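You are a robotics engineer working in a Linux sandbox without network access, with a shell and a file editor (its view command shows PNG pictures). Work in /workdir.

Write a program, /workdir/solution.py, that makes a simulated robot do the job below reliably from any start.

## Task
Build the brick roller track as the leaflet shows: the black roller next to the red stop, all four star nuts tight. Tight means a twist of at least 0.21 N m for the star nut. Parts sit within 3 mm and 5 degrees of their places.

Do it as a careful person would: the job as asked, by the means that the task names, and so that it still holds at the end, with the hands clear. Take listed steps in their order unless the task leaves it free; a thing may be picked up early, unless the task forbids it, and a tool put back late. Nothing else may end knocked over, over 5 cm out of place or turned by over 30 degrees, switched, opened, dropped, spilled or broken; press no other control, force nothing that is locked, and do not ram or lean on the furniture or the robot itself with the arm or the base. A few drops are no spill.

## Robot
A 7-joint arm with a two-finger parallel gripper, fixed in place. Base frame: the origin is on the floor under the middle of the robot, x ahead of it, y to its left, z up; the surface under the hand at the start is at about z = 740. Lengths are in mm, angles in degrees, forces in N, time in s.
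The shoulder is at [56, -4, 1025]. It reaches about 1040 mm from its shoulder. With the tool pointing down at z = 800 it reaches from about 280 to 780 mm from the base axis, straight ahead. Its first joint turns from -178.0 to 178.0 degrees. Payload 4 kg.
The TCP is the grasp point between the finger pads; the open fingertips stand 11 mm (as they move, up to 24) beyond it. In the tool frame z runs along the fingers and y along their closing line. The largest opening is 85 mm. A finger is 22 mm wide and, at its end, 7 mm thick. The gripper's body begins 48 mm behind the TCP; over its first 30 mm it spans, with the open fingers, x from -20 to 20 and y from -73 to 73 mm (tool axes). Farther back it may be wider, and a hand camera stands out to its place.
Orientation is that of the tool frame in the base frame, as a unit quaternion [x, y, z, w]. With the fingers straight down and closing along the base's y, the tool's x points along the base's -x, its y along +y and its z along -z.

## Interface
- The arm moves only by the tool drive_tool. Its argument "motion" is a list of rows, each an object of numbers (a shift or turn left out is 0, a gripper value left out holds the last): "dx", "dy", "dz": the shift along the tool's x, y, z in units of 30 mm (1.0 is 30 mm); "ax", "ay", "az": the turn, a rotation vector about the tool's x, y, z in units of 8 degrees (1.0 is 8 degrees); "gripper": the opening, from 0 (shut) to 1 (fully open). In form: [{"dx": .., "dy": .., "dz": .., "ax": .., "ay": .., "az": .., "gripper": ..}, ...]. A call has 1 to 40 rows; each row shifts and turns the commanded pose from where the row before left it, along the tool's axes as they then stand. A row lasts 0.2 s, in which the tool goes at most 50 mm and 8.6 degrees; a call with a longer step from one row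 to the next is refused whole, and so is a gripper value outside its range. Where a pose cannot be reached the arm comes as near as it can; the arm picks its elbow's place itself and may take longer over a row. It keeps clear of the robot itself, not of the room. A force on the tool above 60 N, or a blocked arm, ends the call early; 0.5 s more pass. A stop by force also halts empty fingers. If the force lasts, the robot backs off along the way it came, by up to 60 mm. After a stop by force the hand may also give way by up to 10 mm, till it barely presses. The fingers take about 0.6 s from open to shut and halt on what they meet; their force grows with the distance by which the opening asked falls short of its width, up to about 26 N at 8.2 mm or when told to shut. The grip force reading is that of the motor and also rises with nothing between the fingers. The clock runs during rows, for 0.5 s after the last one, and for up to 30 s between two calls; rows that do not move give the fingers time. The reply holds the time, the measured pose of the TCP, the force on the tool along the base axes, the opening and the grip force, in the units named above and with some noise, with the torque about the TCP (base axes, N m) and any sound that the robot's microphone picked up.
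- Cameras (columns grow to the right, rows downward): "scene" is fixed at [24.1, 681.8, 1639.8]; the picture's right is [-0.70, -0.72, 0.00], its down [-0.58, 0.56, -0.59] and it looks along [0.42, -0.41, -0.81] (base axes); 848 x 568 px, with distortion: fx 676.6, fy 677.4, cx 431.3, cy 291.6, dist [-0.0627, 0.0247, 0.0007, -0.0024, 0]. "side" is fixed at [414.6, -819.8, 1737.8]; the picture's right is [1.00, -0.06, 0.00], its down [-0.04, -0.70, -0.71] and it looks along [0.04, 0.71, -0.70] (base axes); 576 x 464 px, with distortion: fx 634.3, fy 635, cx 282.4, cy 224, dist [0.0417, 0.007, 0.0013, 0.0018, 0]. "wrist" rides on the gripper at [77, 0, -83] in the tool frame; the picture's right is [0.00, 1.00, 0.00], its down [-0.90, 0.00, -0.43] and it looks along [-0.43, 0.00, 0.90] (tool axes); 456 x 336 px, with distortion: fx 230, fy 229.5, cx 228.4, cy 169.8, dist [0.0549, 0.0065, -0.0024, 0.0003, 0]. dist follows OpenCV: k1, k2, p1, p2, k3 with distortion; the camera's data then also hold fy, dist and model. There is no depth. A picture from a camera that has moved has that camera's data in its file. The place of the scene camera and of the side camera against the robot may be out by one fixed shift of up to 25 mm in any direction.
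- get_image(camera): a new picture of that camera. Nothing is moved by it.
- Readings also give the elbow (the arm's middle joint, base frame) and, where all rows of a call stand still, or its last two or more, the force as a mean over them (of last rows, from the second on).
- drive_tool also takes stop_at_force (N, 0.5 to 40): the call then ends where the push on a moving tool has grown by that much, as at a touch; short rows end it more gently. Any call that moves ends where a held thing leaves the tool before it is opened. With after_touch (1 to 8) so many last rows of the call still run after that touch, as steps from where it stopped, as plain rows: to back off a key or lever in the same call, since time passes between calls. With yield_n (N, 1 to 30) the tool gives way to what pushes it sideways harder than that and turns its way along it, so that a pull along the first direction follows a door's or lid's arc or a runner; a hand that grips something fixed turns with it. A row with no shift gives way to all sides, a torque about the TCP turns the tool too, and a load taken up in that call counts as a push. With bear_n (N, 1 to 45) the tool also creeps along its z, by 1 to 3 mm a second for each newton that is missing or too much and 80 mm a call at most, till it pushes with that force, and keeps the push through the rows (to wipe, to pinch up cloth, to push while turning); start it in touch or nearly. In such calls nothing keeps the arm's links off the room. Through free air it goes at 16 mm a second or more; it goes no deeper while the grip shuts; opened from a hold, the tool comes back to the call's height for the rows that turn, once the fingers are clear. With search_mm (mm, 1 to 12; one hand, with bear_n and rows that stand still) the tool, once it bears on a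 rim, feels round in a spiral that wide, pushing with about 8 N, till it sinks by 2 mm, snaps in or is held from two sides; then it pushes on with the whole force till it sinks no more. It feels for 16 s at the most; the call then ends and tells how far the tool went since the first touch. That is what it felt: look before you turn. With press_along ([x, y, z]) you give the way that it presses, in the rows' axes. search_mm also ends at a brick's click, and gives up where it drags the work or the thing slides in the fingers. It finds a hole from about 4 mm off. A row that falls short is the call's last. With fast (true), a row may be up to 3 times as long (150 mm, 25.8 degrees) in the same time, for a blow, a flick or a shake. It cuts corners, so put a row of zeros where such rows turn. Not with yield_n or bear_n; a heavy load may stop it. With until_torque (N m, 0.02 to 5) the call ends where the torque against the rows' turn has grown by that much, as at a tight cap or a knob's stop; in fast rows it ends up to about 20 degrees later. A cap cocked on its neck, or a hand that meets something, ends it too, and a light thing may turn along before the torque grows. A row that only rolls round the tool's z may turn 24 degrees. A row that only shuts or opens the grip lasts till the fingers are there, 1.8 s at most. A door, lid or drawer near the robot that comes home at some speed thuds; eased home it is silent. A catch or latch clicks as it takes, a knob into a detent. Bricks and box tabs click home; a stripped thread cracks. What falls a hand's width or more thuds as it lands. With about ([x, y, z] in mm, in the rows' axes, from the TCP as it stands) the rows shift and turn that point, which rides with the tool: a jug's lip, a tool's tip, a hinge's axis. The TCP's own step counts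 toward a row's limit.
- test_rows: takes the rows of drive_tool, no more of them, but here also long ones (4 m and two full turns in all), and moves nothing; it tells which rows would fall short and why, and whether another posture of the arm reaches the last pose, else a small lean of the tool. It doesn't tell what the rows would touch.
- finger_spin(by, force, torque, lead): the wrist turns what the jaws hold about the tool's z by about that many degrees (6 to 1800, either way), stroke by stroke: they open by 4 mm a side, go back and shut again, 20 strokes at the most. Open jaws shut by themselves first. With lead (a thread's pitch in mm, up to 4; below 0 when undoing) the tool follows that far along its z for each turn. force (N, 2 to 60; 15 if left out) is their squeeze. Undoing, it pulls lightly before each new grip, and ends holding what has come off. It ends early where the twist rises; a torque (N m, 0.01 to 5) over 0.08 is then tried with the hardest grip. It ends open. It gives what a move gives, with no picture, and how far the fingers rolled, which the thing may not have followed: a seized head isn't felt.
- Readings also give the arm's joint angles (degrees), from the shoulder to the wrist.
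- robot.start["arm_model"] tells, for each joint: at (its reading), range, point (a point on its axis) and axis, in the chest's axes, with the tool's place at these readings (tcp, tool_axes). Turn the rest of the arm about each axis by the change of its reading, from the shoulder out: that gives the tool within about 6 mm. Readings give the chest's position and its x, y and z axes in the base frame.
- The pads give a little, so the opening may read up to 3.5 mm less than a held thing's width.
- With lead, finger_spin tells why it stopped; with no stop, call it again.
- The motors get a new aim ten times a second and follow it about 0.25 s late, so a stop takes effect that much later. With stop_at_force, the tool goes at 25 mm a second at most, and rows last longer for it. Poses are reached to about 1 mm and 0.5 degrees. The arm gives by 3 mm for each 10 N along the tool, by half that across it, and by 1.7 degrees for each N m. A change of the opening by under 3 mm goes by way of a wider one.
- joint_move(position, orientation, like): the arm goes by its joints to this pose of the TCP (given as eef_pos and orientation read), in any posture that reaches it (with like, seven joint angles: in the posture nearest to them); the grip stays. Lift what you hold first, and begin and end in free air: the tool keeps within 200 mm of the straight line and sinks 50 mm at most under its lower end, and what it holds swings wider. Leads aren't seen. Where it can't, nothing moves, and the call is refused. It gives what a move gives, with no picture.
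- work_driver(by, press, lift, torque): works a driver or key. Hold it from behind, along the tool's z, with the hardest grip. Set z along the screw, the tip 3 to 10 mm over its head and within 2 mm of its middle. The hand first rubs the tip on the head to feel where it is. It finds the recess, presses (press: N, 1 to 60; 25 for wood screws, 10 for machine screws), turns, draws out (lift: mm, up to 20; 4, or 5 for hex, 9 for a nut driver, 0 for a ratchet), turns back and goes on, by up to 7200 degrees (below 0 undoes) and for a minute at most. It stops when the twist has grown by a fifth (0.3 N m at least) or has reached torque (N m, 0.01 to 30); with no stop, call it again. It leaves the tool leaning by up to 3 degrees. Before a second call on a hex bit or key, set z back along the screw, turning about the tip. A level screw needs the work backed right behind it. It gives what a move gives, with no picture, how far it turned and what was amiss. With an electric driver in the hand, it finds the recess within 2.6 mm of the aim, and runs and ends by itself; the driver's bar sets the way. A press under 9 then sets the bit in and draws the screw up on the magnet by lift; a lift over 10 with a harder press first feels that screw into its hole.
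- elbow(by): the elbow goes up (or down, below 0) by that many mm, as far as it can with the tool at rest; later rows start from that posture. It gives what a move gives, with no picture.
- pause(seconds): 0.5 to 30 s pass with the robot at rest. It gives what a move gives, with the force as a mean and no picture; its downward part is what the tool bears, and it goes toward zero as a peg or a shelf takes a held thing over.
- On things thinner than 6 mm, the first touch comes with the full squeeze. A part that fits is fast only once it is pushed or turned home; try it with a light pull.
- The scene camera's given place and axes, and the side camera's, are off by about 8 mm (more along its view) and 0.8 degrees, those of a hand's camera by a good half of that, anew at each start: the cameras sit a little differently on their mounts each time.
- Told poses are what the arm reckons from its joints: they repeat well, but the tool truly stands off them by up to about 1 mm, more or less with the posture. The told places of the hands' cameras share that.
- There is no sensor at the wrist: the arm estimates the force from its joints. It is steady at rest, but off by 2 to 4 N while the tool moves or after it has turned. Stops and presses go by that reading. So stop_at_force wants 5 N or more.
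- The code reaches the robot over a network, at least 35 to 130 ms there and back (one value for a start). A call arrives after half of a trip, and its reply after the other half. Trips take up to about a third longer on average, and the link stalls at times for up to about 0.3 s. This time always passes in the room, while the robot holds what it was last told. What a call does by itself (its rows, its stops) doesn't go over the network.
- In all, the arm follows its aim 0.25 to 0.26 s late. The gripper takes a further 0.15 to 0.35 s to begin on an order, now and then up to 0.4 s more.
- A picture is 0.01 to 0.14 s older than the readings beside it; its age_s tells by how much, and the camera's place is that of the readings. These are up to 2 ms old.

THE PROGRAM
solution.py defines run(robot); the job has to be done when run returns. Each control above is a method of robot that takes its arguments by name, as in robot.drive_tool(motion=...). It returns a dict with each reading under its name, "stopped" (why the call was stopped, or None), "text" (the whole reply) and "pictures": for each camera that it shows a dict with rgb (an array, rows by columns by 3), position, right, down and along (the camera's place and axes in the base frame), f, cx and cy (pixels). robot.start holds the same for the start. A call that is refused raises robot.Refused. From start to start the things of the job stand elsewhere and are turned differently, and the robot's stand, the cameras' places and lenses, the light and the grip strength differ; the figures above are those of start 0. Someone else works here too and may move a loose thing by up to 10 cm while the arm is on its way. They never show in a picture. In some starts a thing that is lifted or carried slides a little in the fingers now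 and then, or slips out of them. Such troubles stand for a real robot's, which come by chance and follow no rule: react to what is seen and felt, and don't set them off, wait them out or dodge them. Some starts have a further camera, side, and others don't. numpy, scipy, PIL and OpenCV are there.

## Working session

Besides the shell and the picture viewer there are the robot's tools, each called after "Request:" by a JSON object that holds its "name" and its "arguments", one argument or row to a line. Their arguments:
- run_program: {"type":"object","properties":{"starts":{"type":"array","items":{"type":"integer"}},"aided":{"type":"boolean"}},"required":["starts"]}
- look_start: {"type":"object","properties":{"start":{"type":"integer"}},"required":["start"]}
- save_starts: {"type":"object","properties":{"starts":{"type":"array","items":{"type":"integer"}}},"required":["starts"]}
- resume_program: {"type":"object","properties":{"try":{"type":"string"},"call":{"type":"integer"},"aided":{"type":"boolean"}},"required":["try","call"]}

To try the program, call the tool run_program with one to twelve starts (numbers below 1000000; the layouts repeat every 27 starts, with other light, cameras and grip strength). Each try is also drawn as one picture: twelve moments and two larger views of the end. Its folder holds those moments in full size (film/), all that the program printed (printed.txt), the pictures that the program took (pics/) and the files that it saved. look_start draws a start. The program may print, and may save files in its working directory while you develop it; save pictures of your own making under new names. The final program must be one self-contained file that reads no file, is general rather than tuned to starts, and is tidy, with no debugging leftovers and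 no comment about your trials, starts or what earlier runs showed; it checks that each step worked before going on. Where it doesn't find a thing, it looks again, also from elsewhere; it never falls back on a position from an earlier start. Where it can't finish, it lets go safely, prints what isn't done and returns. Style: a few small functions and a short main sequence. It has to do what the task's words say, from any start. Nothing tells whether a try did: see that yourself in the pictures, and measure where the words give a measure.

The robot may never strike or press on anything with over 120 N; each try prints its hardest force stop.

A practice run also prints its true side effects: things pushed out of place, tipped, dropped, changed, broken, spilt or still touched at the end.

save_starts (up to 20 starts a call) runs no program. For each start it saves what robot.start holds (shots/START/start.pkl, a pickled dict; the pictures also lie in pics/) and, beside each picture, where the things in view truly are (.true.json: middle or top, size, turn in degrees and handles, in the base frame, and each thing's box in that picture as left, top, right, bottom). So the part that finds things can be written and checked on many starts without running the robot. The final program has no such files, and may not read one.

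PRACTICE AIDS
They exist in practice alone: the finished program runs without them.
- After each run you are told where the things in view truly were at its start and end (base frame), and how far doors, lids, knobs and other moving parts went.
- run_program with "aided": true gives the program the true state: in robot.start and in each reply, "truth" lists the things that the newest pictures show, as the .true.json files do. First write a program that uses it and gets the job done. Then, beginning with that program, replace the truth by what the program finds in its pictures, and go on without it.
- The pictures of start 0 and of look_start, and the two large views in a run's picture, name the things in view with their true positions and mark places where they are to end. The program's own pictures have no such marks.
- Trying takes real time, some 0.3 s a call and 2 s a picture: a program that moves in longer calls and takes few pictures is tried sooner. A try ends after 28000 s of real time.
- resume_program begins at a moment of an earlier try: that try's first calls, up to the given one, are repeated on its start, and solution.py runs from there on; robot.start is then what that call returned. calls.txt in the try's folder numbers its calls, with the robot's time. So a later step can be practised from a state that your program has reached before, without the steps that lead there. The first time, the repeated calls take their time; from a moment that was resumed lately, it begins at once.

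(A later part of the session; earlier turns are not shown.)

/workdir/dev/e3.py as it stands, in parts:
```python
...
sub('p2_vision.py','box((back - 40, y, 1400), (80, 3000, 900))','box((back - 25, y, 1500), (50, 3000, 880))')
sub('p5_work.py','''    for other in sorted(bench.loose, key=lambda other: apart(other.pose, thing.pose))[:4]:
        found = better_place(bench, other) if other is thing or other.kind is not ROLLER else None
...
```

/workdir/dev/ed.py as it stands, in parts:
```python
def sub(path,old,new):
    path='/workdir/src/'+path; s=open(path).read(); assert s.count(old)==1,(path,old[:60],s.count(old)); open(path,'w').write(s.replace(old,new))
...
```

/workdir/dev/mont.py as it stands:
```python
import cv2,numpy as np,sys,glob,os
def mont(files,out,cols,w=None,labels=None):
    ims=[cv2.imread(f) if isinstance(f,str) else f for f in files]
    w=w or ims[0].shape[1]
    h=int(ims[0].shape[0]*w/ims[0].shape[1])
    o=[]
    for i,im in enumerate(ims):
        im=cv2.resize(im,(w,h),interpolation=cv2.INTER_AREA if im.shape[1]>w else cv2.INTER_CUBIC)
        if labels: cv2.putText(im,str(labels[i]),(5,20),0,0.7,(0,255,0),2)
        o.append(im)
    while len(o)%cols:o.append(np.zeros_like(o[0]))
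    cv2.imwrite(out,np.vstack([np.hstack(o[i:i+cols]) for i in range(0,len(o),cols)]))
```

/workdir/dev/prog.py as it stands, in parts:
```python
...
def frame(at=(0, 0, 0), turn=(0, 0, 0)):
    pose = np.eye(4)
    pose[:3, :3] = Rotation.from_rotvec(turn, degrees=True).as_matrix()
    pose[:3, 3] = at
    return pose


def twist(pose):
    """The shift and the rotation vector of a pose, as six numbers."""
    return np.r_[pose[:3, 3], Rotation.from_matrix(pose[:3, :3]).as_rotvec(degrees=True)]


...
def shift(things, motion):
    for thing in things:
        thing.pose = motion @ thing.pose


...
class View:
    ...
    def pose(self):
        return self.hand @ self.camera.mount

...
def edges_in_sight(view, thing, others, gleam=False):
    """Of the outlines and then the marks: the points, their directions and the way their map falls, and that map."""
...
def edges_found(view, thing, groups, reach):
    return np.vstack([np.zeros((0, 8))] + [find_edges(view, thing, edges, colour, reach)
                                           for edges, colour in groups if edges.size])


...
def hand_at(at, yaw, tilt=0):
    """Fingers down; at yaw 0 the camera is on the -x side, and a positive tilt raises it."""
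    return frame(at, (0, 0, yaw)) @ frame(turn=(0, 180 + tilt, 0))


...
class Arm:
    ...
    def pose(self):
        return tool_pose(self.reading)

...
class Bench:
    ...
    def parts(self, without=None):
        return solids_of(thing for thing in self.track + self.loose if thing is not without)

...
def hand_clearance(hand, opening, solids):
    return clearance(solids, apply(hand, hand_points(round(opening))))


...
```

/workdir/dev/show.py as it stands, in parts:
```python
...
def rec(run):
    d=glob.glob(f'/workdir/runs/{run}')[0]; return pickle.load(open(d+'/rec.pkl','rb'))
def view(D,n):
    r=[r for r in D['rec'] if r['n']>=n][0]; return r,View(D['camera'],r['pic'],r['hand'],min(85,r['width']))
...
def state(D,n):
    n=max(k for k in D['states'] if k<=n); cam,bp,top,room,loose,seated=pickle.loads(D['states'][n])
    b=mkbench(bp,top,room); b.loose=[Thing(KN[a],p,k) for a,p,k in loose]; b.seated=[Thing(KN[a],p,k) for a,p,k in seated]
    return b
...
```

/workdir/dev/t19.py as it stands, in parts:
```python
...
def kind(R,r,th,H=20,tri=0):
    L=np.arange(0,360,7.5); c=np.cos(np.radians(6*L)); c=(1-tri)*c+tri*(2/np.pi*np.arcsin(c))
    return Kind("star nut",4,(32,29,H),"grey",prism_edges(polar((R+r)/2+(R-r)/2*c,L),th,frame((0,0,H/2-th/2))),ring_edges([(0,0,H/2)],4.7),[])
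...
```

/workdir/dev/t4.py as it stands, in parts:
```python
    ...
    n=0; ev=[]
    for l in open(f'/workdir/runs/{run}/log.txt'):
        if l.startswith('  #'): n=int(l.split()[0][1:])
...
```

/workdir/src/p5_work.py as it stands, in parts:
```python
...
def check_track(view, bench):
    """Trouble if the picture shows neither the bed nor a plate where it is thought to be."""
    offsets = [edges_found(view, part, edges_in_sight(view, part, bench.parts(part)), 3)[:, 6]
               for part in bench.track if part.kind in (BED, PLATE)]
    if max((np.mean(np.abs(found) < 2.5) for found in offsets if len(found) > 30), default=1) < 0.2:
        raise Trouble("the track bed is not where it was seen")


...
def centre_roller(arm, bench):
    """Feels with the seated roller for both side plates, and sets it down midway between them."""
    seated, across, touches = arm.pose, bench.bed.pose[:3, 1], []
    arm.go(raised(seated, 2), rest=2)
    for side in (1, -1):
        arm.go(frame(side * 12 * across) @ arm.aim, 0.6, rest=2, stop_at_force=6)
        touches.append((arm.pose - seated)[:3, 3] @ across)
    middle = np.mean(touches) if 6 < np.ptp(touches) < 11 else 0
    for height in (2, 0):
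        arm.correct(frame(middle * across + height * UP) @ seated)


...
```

View /workdir/dev/a.png

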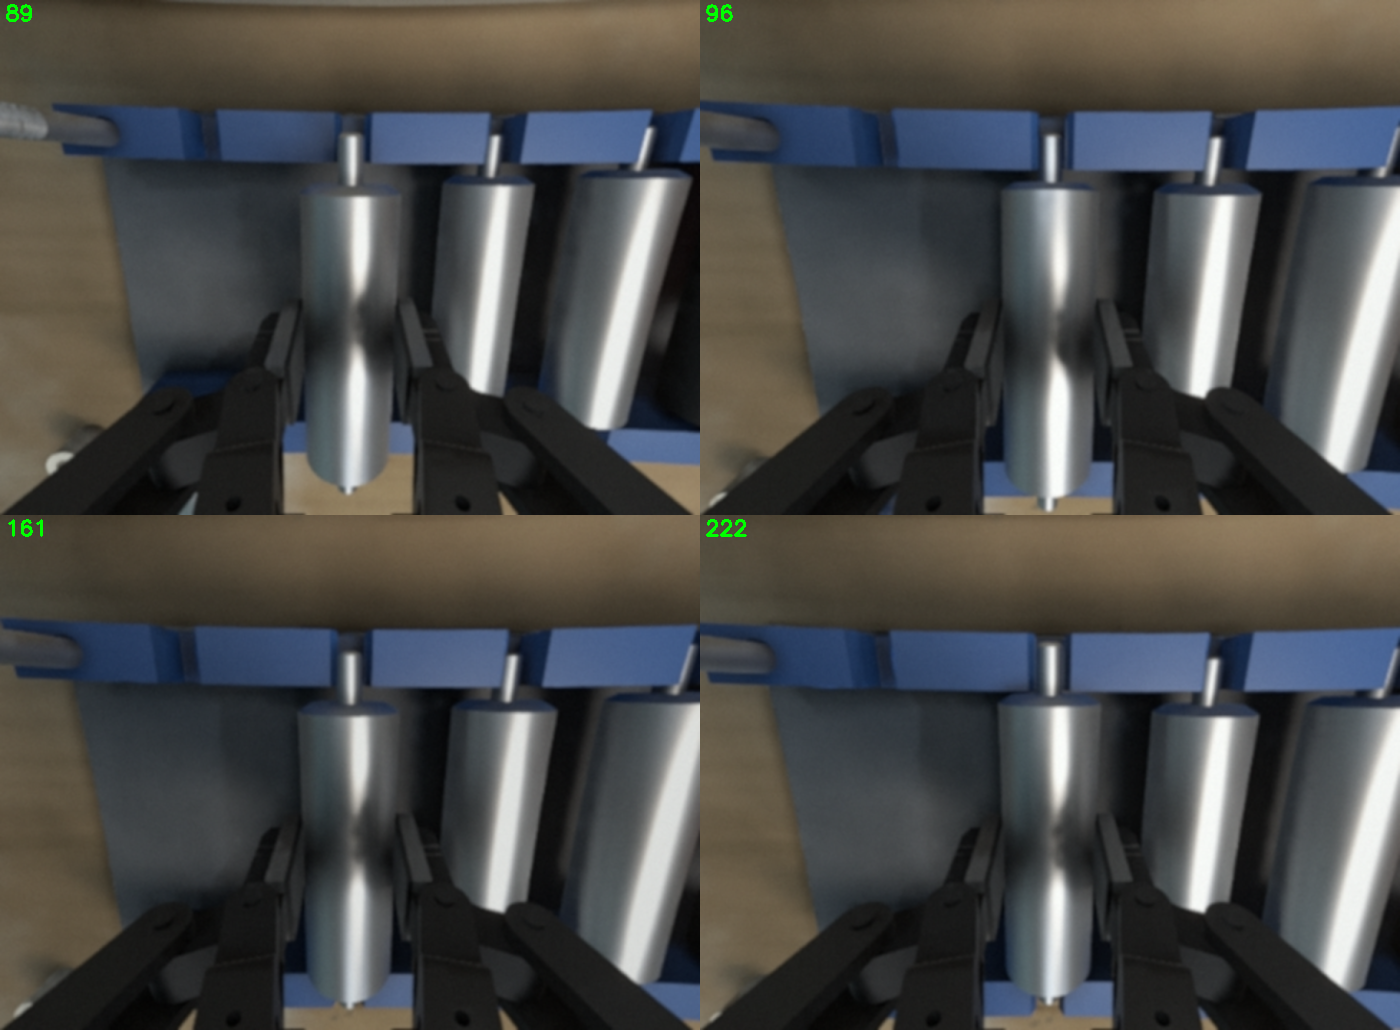

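```bash
cd /workdir/dev; grep -E "^  #(6[2-8]|8[89]|9[0-7]|21[5-9]|22[0-3]) " ../runs/038_start3/log.txt | cut -c1-150; echo; awk '/^STEP 202/{p=1} /^STEP 222/{p=0} p' ../runs/030_start3/log.txt | grep -E "^  #" | cut -c1-150; cat > t30.py <<'EOF'
from show import *
D=rec('038_start3'); b=state(D,90)
print(b.room[0].pose[:3,3],b.bed.pose[:3,3])
for n in (89,96,161,222):
    r,v=view(D,n); b=state(D,n); print(n,twist(inv(hand_at((0,0,0),-180))@r['hand']).round(2)[3:],r['hand'][:3,3],hand_clearance(r['hand'],32,b.room), [hand_clearance(r['hand'],32,t.solids) for t in b.track])
    v.close=True
    for part in b.track:
        if part.kind in (BED,PLATE):
            f=edges_found(v,part,edges_in_sight(v,part,b.parts(part)),3)[:,6]; f6=edges_found(v,part,edges_in_sight(v,part,b.parts(part)),8)[:,6]
            print('  ',part.kind.name,len(f),np.mean(np.abs(f)<2.5) if len(f) else 0,np.nanpercentile(f6,[10,30,50,70,90]).round(1) if len(f6) else '')
EOF
python3 t30.py
```

```text
  #63 10 t269 [597.2, 272.6, 819.9] F[0.3, -1.4, -3.2] T[0.23, 0.0, 0.07] w31.7 j[55, 54, 50, 82, -44, 54, 2]  
  #65 3 t270 [597.0, 272.4, 814.1] F[0.2, -0.9, -2.8] T[0.12, -0.08, -0.05] w31.7 j[55, 55, 50, 82, -45, 53, 2]  
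  #66 6 t272 [597.3, 272.0, 800.9] F[0.3, -1.1, -2.7] T[-0.27, -0.01, 0.33] w31.7 j[55, 56, 49, 83, -45, 52, 3] {'stop_at_force': 12} 
  #68 3 t273 [596.4, 272.3, 794.3] F[-0.7, -2.6, 4.1] T[0.08, 0.39, 0.16] w31.7 j[54, 56, 48, 83, -46, 51, 3] {'stop_at_force': 15} 
  #88 10 t298 [596.1, 324.3, 820.3] F[1.3, 0.9, -2.0] T[0.27, 0.17, 0.15] w31.7 j[58, 57, 50, 76, -44, 58, -5]  
  #90 3 t299 [597.6, 324.6, 814.9] F[3.7, -0.1, 0.6] T[0.3, 0.32, 0.04] w31.7 j[58, 58, 50, 76, -44, 57, -5]  
  #91 3 t301 [597.6, 324.6, 814.9] F[4.1, 0.3, 2.2] T[0.33, 0.27, 0.0] w31.7 j[58, 57, 50, 76, -44, 57, -5]  
  #92 3 t302 [597.5, 324.8, 815.1] F[4.8, -0.9, 1.4] T[0.42, 0.26, 0.03] w31.7 j[58, 58, 50, 75, -43, 57, -5]  
  #93 3 t303 [597.4, 324.5, 815.0] F[7.2, -1.3, 2.4] T[0.45, 0.29, 0.05] w31.7 j[58, 58, 50, 76, -44, 57, -5]  
  #94 3 t304 [597.5, 324.4, 814.9] F[7.1, -1.6, 3.5] T[0.43, 0.4, 0.04] w31.7 j[58, 58, 50, 76, -44, 57, -5]  
  #95 6 t306 [597.8, 324.3, 801.9] F[7.9, 0.6, -0.6] T[-0.35, -0.28, 0.02] w31.7 j[58, 58, 49, 76, -44, 55, -5] {'stop_at_force': 12} 
  #97 6 t308 [592.9, 325.2, 828.6] F[-0.3, 0.6, -1.3] T[-0.21, 0.19, -0.25] w31.2 j[58, 56, 50, 75, -42, 58, -6] {'stop_at_force': 20} 
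  #217 18 t449 [599.8, 323.6, 820.2] F[2.2, 0.9, -2.0] T[-0.04, 0.24, -0.32] w31.2 j[42, 50, 16, 74, -9, 49, -28]  
  #219 3 t450 [598.8, 323.3, 813.7] F[1.3, 0.7, -2.8] T[0.05, 0.01, -0.3] w31.2 j[42, 51, 16, 74, -9, 49, -27]  
  #220 3 t451 [599.6, 323.9, 814.1] F[1.9, 1.6, -3.0] T[-0.02, 0.04, -0.31] w31.2 j[42, 50, 16, 74, -9, 48, -28]  
  #221 6 t453 [599.6, 323.6, 801.7] F[0.1, -0.8, -0.8] T[0.09, 0.25, 0.14] w31.2 j[42, 52, 15, 75, -9, 46, -27] {'stop_at_force': 12} 
  #223 3 t454 [600.0, 324.0, 795.1] F[0.0, 0.1, 1.9] T[-0.06, 0.02, -0.03] w31.2 j[41, 52, 15, 75, -9, 46, -27] {'stop_at_force': 15} 

  #204 8 t257 [451.1, 301.3, 860.4] F[0.2, 1.4, -0.1] T[-0.16, 0.19, -0.22] w43.6 j[77, 42, 57, 102, -40, 49, -5]  
  #206 4 t258 [452.5, 300.7, 804.3] F[1.2, 0.4, 1.3] T[-0.19, 0.33, -0.1] w43.6 j[74, 47, 52, 106, -48, 41, 1]  
  #208 4 t260 [452.6, 300.4, 775.8] F[-2.2, -0.1, 1.8] T[0.02, -0.13, 0.06] w43.6 j[72, 50, 48, 106, -50, 39, 3] {'stop_at_force': 12} 
  #210 1 t262 [452.6, 299.8, 776.1] F[-3.2, -2.1, -0.1] T[-0.1, -0.41, 0.12] w31.7 j[72, 50, 49, 106, -50, 39, 2]  
  #211 5 t264 [452.8, 300.6, 815.5] F[-1.4, 0.0, -1.6] T[0.16, -0.21, -0.05] w31.7 j[74, 46, 52, 104, -45, 44, -1]  
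  #214 10 t266 [596.3, 325.1, 822.1] F[-1.0, 1.5, -1.4] T[-0.07, -0.07, 0.04] w31.7 j[59, 58, 52, 75, -45, 58, -4]  
  #216 3 t268 [597.1, 324.8, 814.6] F[-0.8, 1.5, -0.6] T[-0.04, -0.18, 0.06] w31.7 j[59, 58, 52, 76, -45, 58, -4]  
  #217 6 t269 [596.6, 324.3, 801.4] F[0.6, -4.3, -3.2] T[0.11, 0.26, -0.19] w31.7 j[58, 59, 51, 76, -46, 56, -4] {'stop_at_force': 12} 
  #219 3 t271 [596.4, 324.3, 795.2] F[-2.2, -0.7, 5.6] T[-0.29, 0.02, 0.01] w31.7 j[58, 60, 51, 77, -46, 55, -3] {'stop_at_force': 15} 
  #220 1 t272 [596.2, 324.3, 795.2] F[0.1, -0.6, 0.4] T[-0.36, -0.19, 0.0] w31.7 j[58, 60, 51, 77, -46, 55, -3]  
  #221 1 t273 [596.4, 324.7, 795.0] F[0.8, 0.7, 0.2] T[-0.18, 0.06, 0.08] w40.0 j[58, 60, 51, 77, -46, 55, -4]  
  #222 4 t274 [595.8, 324.2, 855.3] F[0.2, 1.5, 0.3] T[-0.15, -0.16, -0.12] w40.0 j[59, 55, 54, 74, -43, 62, -6]  
[773.76 316.   880.05] [599.91 272.7  744.  ]
89 [0.11 9.87 0.23] [596.1 324.3 820.3] 30.0 [np.float64(29.442172126590116), 30.0, 30.0, 30.0, 30.0, 30.0, np.float64(16.753588951616152)]
   track bed 20 0.85 [-3.2 -3.  -2.8 -2.6 -2.4]
   side plate 22 0.09090909090909091 [-1.3 -1.3 -1.2 -1.1 -1.1]
   side plate 145 0.2689655172413793 [-3.5 -2.7 -1.4  3.9  4.5]
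96 [ 0.11 10.33  0.46] [597.8 324.3 801.9] 30.0 [np.float64(27.986386829590174), 30.0, 30.0, 30.0, 30.0, 30.0, np.float64(9.703648032263278)]
   track bed 20 0.95 [-2.9 -2.6 -2.6 -2.5 -2.1]
   side plate 8 0.0 [nan nan nan nan nan]
   side plate 131 0.16030534351145037 [-4.  -2.9 -1.5  4.   4.9]
161 [0.11 9.98 0.34] [598.3 323.7 804. ] 30.0 [np.float64(29.10196936902304), 30.0, 30.0, 30.0, 30.0, 30.0, np.float64(10.436988908661949)]
   track bed 21 0.8571428571428571 [-3.  -2.7 -2.6 -2.3 -1.8]
   side plate 8 0.0 [nan nan nan nan nan]
   side plate 134 0.21641791044776118 [-3.7 -2.6  2.5  3.9  4.6]
222 [-0.    9.98  0.46] [599.6 323.6 801.7] 30.0 [np.float64(29.010301960779977), 30.0, 30.0, 30.0, 30.0, 30.0, np.float64(9.063415969448446)]
   track bed 20 1.0 [-2.9 -2.8 -2.8 -2.6 -2.1]
   side plate 8 0.0 [nan nan nan nan nan]
   side plate 131 0.2824427480916031 [-3.4 -2.2  2.7  4.   4.7]
numpy/lib/_nanfunctions_impl.py:1406: RuntimeWarning: All-NaN slice encountered
  return _nanquantile_unchecked(
```

```bash
cd /workdir/dev; cat > t30.py <<'EOF'
from show import *
import re
def score(v,b,reach,tol):
    offs=[edges_found(v,p,edges_in_sight(v,p,b.parts(p)),reach)[:,6] for p in b.track if p.kind in (BED,PLATE)]
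    return max((np.mean(np.abs(f)<tol) for f in offs if len(f)>30),default=1)
R=[]
for run in sys.argv[1:]:
    D=rec(run); L=open(f'/workdir/runs/{run}/log.txt').read().split('\n')
    ns=[]; on=False
    for l in L:
        if 'lineup' in l: on=True
        m=re.match(r"  #(\d+) .*'stop_at_force': 12",l)
        if m and on: ns.append(int(m[1])+1); on=False
    for n in ns:
        r,v=view(D,n); v.close=True; b=state(D,n); b.loose=[]; row=[]
        for d in ((0,0,0),(4,4,0),(20,20,0)):
            shift(b.track,frame(d)); row+=[score(v,b,3,2.5),score(v,b,6,6)]; shift(b.track,inv(frame(d)))
        R.append(row)
        if row[0]<0.3: print(run,n,r['step'],np.round(row,2))
R=np.array(R); print(len(R)); print(np.percentile(R,[0,2,10,25,50,75,90],axis=0).round(2))
EOF
python3 t30.py 038_start3 030_start0 030_start10 030_start11 030_start15 030_start16 030_start6 030_start7 030_start8 030_start9 2>&1 | tail -30
```

```text
038_start3 67 roller 3 [0.27 0.89 0.07 0.33 0.   0.  ]
038_start3 96 roller 4 [0.16 0.89 0.07 0.52 0.   0.05]
038_start3 161 roller 4 [0.22 0.9  0.07 0.46 0.   0.05]
038_start3 222 roller 4 [0.28 0.86 0.09 0.46 0.02 0.05]
038_start3 247 roller 5 [0.27 0.85 0.08 0.48 0.02 0.06]
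030_start0 398 guide rail 1 [0. 0. 0. 0. 0. 0.]
030_start10 371 guide rail 1 [0. 0. 0. 0. 0. 0.]
030_start15 445 guide rail 1 [0. 0. 0. 0. 0. 0.]
030_start16 530 guide rail 2 [0. 0. 1. 1. 1. 1.]
030_start6 382 guide rail 1 [0. 0. 0. 0. 0. 0.]
030_start6 639 star nut 3 [0.22 0.68 1.   1.   1.   1.  ]
030_start7 371 guide rail 1 [0. 0. 0. 0. 0. 0.]
030_start8 448 guide rail 1 [0.   0.   0.   0.   0.   0.03]
030_start9 373 guide rail 1 [0.   0.   0.   0.   0.   0.16]
199
[[0.   0.   0.   0.   0.   0.  ]
 [0.   0.   0.   0.   0.   0.  ]
 [0.43 0.52 0.   0.06 0.   0.  ]
 [0.81 0.91 0.02 0.3  0.   0.  ]
 [0.96 1.   0.09 0.9  0.02 0.06]
 [1.   1.   0.68 0.98 0.34 0.49]
 [1.   1.   1.   1.   1.   1.  ]]
```

```bash
cd /workdir/dev; sed -i 's/b.loose=\[\]; row=\[\]/b.loose=[Thing(KN[f[0]],f[1]) for f in r.get("fits",[])[:1]]; row=[]/; s/row\[0\]<0.3/row[0]<0.6/' t30.py; python3 t30.py 030_start0 030_start10 030_start11 030_start15 030_start16 030_start6 030_start7 030_start8 030_start9 036_start20 036_start21 036_start22 035_start1 035_start4 2>&1 | tail -40; cat ../runs/037_start45/printed.txt; grep -c . ../runs/037_start45/calls.txt; grep -n joint_move ../runs/037_start45/calls.txt | awk '{print $1}' | tr '\n' ' '
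```

```text
030_start11 395 guide rail 2 [0.47 0.47 0.34 0.48 1.   1.  ]
030_start16 149 roller 1 [0.51 0.95 0.03 0.06 0.   0.  ]
030_start16 191 roller 3 [0.6  0.9  0.   0.04 0.   0.  ]
030_start16 295 roller 5 [0.56 0.85 0.   0.03 0.   0.01]
030_start6 639 star nut 3 [0.26 0.76 1.   1.   1.   1.  ]
035_start1 1554 spacer 3 [0.56 0.76 0.11 0.53 0.   0.  ]
035_start1 1740 guide rail 1 [0.45 0.48 0.18 0.48 0.23 0.46]
035_start1 2137 star nut 2 [0.5 0.5 1.  1.  1.  1. ]
035_start4 1684 keeper bar 2 [0.36 0.43 0.23 1.   0.   0.08]
035_start4 2067 spacer 3 [0.54 0.59 0.21 0.55 0.25 0.34]
035_start4 2545 guide rail 1 [0.37 0.51 0.44 0.54 0.25 0.46]
035_start4 2569 guide rail 2 [0.17 0.34 0.15 0.35 0.08 0.19]
035_start4 2752 guide rail 2 [0.22 0.29 0.25 0.38 0.08 0.14]
307
[[0.17 0.29 0.   0.   0.   0.  ]
 [0.47 0.52 0.   0.03 0.   0.  ]
 [0.71 0.89 0.   0.05 0.   0.  ]
 [0.83 0.95 0.   0.09 0.   0.  ]
 [0.95 1.   0.05 0.66 0.   0.02]
 [1.   1.   0.37 1.   0.13 0.32]
 [1.   1.   1.   1.   1.   1.  ]]
Trouble: the track bed is not where it was seen
Trouble: stopped in row 17: the held thing left the tool; the commanded pose is now the measured one
Trouble: no spacer was found
Trouble: stopped in row 7: the held thing left the tool; the commanded pose is now the measured one
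The track is built.
1088
2:2 3:3 4:4 5:5 291:291 349:349 350:350 387:387 388:388 494:494 495:495 496:496 558:558 559:559 1086:1086 1087:1087 1088:1088 
```

```bash
cd /workdir/dev; cat > e.py <<'EOF'
from ed import *
sub('p5_work.py','6 < np.ptp(touches) < 11','3 < np.ptp(touches) < 10')
sub('p5_work.py','''edges_in_sight(view, part, bench.parts(part)), 3)[:, 6]''','''edges_in_sight(view, part, bench.parts(part)), 6)[:, 6]''')
sub('p5_work.py','''np.mean(np.abs(found) < 2.5) for found''','''np.isfinite(found).mean() for found''')
EOF
python3 e.py; sh build.sh; cp wrapper.py ../solution.py
```

```text
(no output)
```

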